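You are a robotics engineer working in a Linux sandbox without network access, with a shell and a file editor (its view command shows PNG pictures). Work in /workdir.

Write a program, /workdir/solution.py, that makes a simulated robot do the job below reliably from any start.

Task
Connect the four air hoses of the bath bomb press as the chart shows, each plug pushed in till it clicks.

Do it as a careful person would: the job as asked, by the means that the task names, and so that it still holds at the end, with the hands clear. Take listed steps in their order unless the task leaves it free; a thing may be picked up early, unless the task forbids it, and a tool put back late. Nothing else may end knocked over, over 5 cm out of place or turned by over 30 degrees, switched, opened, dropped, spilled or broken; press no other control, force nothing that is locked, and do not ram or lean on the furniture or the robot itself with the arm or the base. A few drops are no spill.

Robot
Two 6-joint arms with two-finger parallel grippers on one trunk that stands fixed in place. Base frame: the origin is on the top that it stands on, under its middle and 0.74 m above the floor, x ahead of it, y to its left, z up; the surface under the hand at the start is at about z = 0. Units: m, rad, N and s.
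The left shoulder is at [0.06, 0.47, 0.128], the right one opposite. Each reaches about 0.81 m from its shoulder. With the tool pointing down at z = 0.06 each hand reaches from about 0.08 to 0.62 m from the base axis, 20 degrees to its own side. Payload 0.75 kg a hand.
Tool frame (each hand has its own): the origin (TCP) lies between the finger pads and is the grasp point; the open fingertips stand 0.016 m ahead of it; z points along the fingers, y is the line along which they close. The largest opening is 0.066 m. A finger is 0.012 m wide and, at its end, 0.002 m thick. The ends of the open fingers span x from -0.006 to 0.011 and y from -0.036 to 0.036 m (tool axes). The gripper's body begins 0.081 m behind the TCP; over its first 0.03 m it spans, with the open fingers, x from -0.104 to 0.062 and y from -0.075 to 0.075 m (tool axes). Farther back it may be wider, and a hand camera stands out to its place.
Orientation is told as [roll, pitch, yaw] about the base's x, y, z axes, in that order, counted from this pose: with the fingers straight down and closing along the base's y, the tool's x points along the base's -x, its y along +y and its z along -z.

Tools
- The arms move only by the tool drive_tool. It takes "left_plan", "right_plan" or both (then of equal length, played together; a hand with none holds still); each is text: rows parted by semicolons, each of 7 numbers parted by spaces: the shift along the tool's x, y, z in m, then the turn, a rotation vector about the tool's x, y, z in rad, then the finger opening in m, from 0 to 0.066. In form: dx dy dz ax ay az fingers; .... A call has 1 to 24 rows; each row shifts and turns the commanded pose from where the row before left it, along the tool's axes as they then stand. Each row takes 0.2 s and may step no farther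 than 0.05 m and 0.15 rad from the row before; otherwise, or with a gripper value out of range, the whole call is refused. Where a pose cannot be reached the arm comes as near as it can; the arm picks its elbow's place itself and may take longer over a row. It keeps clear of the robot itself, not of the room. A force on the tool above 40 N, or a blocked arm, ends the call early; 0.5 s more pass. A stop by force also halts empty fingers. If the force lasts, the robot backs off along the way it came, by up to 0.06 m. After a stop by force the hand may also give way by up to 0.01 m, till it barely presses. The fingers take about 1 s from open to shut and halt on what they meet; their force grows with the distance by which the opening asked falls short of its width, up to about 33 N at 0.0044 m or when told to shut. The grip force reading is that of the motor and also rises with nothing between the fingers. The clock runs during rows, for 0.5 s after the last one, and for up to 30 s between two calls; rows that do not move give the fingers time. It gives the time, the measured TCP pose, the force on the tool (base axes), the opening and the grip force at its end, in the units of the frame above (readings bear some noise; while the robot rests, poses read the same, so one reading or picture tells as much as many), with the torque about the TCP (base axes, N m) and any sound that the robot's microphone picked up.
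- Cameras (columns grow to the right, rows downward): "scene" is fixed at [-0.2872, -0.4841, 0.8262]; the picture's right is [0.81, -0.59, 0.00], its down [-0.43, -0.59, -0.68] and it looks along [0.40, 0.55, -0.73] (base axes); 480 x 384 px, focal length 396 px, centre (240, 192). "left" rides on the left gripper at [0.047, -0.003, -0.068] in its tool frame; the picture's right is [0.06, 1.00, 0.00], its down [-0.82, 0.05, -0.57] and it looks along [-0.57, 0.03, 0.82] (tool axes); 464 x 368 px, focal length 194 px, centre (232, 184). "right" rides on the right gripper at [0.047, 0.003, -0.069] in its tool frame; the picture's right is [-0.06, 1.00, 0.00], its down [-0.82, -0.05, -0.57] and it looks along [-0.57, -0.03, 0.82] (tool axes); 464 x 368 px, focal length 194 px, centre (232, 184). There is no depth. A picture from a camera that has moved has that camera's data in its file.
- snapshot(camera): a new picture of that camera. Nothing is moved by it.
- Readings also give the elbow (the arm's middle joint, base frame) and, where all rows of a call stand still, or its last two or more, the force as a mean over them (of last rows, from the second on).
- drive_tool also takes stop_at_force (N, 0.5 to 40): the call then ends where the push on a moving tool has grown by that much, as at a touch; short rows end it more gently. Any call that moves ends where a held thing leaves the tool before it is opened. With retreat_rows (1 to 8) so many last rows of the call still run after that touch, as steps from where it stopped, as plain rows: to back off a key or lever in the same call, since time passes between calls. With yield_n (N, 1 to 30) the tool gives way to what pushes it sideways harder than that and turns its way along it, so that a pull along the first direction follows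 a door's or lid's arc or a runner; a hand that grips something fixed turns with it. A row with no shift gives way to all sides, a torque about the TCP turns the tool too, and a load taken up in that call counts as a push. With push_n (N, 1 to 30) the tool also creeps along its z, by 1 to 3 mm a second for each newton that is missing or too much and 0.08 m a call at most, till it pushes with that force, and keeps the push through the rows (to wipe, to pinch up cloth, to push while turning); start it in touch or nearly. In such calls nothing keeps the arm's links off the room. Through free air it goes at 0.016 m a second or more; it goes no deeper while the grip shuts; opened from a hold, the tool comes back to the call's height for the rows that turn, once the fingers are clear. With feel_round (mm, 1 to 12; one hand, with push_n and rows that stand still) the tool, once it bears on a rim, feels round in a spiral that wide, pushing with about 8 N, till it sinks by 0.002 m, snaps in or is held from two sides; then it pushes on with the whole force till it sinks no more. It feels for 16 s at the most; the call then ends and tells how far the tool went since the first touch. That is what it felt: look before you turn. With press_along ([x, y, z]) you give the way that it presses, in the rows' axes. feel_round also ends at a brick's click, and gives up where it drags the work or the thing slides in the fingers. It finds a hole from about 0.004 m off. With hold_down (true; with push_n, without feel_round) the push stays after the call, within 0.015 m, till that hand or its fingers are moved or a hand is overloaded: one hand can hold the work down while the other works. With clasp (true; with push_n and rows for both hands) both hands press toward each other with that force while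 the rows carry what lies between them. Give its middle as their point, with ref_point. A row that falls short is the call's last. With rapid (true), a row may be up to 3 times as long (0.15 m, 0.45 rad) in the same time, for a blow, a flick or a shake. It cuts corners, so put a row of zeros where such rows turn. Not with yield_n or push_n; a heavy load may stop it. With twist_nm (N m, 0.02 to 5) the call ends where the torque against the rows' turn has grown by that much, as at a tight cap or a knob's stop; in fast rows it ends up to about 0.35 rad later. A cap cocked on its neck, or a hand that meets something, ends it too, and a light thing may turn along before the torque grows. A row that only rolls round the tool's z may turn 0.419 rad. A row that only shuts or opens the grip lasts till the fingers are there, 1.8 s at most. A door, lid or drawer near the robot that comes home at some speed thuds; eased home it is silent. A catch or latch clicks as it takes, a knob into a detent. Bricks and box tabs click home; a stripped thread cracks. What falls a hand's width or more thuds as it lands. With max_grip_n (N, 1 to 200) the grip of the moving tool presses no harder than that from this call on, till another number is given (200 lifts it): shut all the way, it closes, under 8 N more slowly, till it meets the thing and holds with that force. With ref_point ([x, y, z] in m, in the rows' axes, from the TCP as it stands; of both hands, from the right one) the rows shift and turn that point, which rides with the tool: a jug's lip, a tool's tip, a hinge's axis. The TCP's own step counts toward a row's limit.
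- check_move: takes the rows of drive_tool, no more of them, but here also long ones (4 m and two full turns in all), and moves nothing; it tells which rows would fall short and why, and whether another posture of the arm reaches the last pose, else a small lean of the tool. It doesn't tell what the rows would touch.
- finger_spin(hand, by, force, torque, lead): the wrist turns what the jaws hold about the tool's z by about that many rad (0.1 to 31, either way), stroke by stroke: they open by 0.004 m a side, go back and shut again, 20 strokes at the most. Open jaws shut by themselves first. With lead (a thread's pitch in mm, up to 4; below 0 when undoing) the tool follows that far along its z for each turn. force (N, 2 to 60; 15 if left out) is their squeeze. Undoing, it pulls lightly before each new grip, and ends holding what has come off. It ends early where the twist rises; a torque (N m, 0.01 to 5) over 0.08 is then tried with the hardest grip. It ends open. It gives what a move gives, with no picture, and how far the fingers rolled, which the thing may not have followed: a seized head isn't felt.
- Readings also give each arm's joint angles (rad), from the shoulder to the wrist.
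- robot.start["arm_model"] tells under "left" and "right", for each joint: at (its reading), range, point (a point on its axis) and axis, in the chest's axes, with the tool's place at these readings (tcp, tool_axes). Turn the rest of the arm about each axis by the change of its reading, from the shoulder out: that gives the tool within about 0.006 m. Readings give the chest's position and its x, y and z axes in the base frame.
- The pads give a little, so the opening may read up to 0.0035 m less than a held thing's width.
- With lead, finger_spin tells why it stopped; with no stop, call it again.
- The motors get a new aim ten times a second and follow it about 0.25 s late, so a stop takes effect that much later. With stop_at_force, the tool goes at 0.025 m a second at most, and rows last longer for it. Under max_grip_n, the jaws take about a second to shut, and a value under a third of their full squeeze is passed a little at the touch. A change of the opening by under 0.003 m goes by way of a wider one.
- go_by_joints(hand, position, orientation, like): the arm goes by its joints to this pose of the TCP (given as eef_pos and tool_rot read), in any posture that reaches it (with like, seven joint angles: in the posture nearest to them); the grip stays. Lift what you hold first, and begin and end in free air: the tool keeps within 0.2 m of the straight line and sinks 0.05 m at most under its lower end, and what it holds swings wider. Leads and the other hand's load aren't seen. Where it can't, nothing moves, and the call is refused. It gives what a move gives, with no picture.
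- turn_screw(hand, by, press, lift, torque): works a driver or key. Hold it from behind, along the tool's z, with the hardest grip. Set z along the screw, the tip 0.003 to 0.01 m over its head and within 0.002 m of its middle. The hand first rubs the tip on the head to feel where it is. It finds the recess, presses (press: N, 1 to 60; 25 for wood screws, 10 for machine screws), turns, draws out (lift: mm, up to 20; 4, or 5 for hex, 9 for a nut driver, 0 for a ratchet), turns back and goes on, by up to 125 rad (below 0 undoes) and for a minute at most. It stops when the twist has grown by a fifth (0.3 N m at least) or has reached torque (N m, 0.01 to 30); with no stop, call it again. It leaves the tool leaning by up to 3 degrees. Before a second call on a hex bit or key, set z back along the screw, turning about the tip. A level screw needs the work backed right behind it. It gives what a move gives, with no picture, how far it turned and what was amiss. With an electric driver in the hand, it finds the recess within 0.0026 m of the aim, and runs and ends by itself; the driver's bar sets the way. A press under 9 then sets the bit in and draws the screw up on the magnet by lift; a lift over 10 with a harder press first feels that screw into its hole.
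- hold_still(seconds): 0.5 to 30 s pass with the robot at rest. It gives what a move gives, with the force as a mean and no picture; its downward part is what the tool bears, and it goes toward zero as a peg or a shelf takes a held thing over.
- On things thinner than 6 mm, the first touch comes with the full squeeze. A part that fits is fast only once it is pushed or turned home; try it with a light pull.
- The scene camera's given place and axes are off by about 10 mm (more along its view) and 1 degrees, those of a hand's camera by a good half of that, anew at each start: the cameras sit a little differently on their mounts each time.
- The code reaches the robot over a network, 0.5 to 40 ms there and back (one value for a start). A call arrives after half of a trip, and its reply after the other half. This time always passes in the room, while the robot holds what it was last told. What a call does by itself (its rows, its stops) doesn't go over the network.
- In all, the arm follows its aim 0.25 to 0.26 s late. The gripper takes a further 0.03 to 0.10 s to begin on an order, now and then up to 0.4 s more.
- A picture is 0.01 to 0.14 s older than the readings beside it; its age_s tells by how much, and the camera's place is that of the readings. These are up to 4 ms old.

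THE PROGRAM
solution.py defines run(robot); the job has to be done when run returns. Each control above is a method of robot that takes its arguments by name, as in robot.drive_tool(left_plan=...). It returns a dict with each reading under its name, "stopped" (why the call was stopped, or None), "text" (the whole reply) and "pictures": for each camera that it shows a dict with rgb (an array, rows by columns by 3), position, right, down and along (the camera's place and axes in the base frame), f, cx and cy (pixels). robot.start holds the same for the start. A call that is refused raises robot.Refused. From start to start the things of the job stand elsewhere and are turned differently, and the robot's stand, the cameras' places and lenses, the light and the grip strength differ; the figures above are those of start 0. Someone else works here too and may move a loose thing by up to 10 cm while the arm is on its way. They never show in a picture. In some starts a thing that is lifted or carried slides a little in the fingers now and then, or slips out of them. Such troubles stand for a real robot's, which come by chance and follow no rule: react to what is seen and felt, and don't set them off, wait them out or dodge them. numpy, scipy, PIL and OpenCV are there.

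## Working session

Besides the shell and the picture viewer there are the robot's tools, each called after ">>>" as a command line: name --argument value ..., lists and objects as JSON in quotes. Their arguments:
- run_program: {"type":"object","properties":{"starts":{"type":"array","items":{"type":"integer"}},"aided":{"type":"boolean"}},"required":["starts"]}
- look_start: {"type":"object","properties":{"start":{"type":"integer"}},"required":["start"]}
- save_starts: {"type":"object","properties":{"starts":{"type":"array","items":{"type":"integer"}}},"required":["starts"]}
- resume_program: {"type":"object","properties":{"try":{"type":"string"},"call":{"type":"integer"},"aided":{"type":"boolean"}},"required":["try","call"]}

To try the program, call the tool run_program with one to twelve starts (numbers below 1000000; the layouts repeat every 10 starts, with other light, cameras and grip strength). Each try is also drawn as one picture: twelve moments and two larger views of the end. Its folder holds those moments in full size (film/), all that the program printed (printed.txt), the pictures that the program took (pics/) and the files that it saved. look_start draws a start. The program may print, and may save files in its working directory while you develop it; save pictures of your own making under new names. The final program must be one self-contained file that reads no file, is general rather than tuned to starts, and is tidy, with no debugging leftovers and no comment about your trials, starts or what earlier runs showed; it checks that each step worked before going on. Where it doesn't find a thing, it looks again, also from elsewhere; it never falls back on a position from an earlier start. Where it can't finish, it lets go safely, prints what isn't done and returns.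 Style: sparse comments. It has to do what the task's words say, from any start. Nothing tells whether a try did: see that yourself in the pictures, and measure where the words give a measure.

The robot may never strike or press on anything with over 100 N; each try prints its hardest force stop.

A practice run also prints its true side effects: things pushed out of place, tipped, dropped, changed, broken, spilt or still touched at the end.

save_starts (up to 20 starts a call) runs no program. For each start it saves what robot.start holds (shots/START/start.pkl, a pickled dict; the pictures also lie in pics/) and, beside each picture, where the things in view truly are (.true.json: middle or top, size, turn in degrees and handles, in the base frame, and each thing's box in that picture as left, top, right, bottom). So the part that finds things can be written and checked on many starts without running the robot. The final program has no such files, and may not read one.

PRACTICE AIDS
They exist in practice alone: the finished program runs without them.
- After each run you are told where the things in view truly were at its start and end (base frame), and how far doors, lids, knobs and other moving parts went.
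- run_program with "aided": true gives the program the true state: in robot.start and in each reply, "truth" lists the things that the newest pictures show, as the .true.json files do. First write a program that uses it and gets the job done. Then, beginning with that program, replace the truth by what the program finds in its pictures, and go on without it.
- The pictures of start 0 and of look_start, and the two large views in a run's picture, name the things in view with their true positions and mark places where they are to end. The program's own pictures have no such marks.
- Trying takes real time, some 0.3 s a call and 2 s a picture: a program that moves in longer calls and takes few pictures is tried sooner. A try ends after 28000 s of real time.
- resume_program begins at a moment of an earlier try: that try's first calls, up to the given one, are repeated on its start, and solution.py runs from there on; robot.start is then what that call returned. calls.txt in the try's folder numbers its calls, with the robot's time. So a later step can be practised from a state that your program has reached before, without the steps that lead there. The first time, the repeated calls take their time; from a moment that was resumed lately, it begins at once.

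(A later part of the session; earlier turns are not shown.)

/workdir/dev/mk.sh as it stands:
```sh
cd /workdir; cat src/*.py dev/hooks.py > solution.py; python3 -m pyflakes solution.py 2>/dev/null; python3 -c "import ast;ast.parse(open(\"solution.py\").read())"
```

```bash
cd /workdir && cat runs/017_start2/map.txt; bash dev/mk.sh
```

```text
yaw -170 flip 0 tilt -20 roll 0:  0:r10/0.037/0.0 -20:r10/0.029/0.0 -40:r10/0.02/0.0 -60:r10/0.01/0.0 -90:r11/0.039/0.0
yaw -170 flip 0 tilt 0 roll 0:  0:r10/0.032/0.0 -20:r10/0.023/0.0 -40:r10/0.012/0.0 -60:r11/0.052/0.0 -90:OK
yaw -170 flip 0 tilt 25 roll 0:  0:r10/0.027/0.0 -20:r10/0.018/0.0 -40:r10/0.006/0.0 -60:OK -90:OK
yaw -170 flip 0 tilt 40 roll 0:  0:r10/0.025/0.0 -20:r10/0.015/0.0 -40:r11/0.041/0.0 -60:OK -90:OK
yaw -170 flip 0 tilt 0 roll 20:  0:r10/0.024/0.0 -20:r10/0.014/0.0 -40:r11/0.053/0.0 -60:r11/0.013/0.0 -90:OK
yaw -170 flip 0 tilt 25 roll 20:  0:r10/0.021/0.0 -20:r10/0.012/0.0 -40:OK -60:OK -90:OK
yaw -170 flip 180 tilt -20 roll 0:  0:r10/0.029/0.0 -20:r10/0.02/0.0 -40:r10/0.007/0.0 -60:OK -90:OK
yaw -170 flip 180 tilt 0 roll 0:  0:r10/0.031/0.0 -20:r10/0.021/0.0 -40:r10/0.01/0.0 -60:r11/0.041/0.0 -90:OK
yaw -170 flip 180 tilt 25 roll 0:  0:r10/0.035/0.0 -20:r10/0.026/0.0 -40:r10/0.016/0.0 -60:r10/0.006/0.0 -90:r11/0.034/0.0
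yaw -170 flip 180 tilt 40 roll 0:  0:r10/0.039/0.0 -20:r10/0.031/0.0 -40:r10/0.025/0.0 -60:r10/0.015/0.0 -90:r11/0.05/0.0
yaw -170 flip 180 tilt 0 roll 20:  0:r10/0.024/0.0 -20:r10/0.013/0.0 -40:r11/0.047/0.0 -60:OK -90:OK
yaw -170 flip 180 tilt 25 roll 20:  0:r10/0.023/0.0 -20:r10/0.015/0.0 -40:r10/0.005/0.0 -60:r11/0.034/0.0 -90:OK
yaw -150 flip 0 tilt -20 roll 0:  0:r10/0.034/0.0 -20:r10/0.021/0.0 -40:r10/0.008/0.0 -60:r11/0.043/0.0 -90:r11/0.018/0.0
yaw -150 flip 0 tilt 0 roll 0:  0:r10/0.027/0.0 -20:r10/0.012/0.0 -40:r11/0.043/0.0 -60:OK -90:OK
yaw -150 flip 0 tilt 25 roll 0:  0:r10/0.02/0.0 -20:r10/0.004/0.0 -40:OK -60:OK -90:OK
yaw -150 flip 0 tilt 40 roll 0:  0:r10/0.019/0.0 -20:OK -40:OK -60:OK -90:OK
yaw -150 flip 0 tilt 0 roll 20:  0:r10/0.019/0.0 -20:r10/0.003/0.0 -40:r11/0.007/0.0 -60:OK -90:OK
yaw -150 flip 0 tilt 25 roll 20:  0:r10/0.018/0.0 -20:OK -40:OK -60:OK -90:OK
yaw -150 flip 180 tilt -20 roll 0:  0:r10/0.023/0.0 -20:r10/0.004/0.0 -40:OK -60:OK -90:OK
yaw -150 flip 180 tilt 0 roll 0:  0:r10/0.025/0.0 -20:r10/0.01/0.0 -40:r11/0.027/0.0 -60:OK -90:OK
yaw -150 flip 180 tilt 25 roll 0:  0:r10/0.03/0.0 -20:r10/0.017/0.0 -40:r10/0.003/0.0 -60:r11/0.036/0.0 -90:OK
yaw -150 flip 180 tilt 40 roll 0:  0:r10/0.049/0.0 -20:r10/0.033/0.0 -40:r10/0.018/0.0 -60:r10/0.003/0.0 -90:r11/0.022/0.0
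yaw -150 flip 180 tilt 0 roll 20:  0:r10/0.017/0.0 -20:r11/0.048/0.0 -40:OK -60:OK -90:OK
yaw -150 flip 180 tilt 25 roll 20:  0:r10/0.019/0.0 -20:r10/0.005/0.0 -40:r11/0.032/0.0 -60:r11/0.014/0.0 -90:OK
yaw 160 flip 0 tilt -20 roll 0:  0:r10/0.032/0.0 -20:r10/0.033/0.0 -40:r10/0.034/0.0 -60:r10/0.034/0.0 -90:r10/0.028/0.0
yaw 160 flip 0 tilt 0 roll 0:  0:r10/0.033/0.0 -20:r10/0.032/0.0 -40:r10/0.032/0.0 -60:r10/0.03/0.0 -90:r10/0.022/0.0
yaw 160 flip 0 tilt 25 roll 0:  0:r10/0.033/0.0 -20:r10/0.033/0.0 -40:r10/0.03/0.0 -60:r10/0.027/0.0 -90:r10/0.014/0.0
yaw 160 flip 0 tilt 40 roll 0:  0:r10/0.035/0.0 -20:r10/0.034/0.0 -40:r10/0.03/0.0 -60:r10/0.026/0.0 -90:r10/0.009/0.0
yaw 160 flip 0 tilt 0 roll 20:  0:r10/0.026/0.0 -20:r10/0.028/0.0 -40:r10/0.027/0.0 -60:r10/0.024/0.0 -90:r10/0.01/0.0
yaw 160 flip 0 tilt 25 roll 20:  0:r10/0.024/0.0 -20:r10/0.027/0.0 -40:r10/0.025/0.0 -60:r10/0.022/0.0 -90:r10/0.006/0.0
yaw 160 flip 180 tilt -20 roll 0:  0:r10/0.036/0.0 -20:r10/0.034/0.0 -40:r10/0.031/0.0 -60:r10/0.029/0.0 -90:r10/0.015/0.0
yaw 160 flip 180 tilt 0 roll 0:  0:r10/0.032/0.0 -20:r10/0.032/0.0 -40:r10/0.031/0.0 -60:r10/0.029/0.0 -90:r10/0.02/0.0
yaw 160 flip 180 tilt 25 roll 0:  0:r10/0.03/0.0 -20:r10/0.031/0.0 -40:r10/0.032/0.0 -60:r10/0.031/0.0 -90:r10/0.025/0.0
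yaw 160 flip 180 tilt 40 roll 0:  0:r10/0.034/0.0 -20:r10/0.031/0.0 -40:r10/0.033/0.0 -60:r10/0.033/0.0 -90:r10/0.029/0.0
yaw 160 flip 180 tilt 0 roll 20:  0:r10/0.024/0.0 -20:r10/0.027/0.0 -40:r10/0.026/0.0 -60:r10/0.023/0.0 -90:r10/0.007/0.0
yaw 160 flip 180 tilt 25 roll 20:  0:r10/0.022/0.0 -20:r10/0.025/0.0 -40:r10/0.026/0.0 -60:r10/0.022/0.0 -90:r10/0.01/0.0
```

```bash
cd /workdir && ls src dev runs | head -70 && wc -l solution.py && tail -3 solution.py
```

```text
dev:
a.png
b.png
common.py
exp.py
fake.py
fingers.py
fit1.pkl
fit1.py
fit2.pkl
fit2.py
geo.py
hooks.py
k.py
layouts.json
lib0.py
load.py
lr.py
mk.sh
mont.py
show.py
sum.py
t.py

runs:
002_start1
003_start0
004_start0
004_start2
005_start1
005_start3
006_start2
007_start10
007_start15
007_start7
008_start2
009_start6
010_start6
011_start6
012_start6
013_start6
014_start6
015_start0
015_start1
015_start2
015_start3
015_start4
015_start5
016_start2
017_start2

src:
a_base.py
b_see.py
c_plug.py
d_arm.py
e_job.py
1119 solution.py
    except Exception: log(traceback.format_exc());_print('CRASH')
    finally:
        pickle.dump(SH,open('shots.pkl','wb'));pickle.dump(DATA,open('data.pkl','wb'));_print('seated',len(G['job'].seated),'cpu %.0f'%(time.process_time()-t0))
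```

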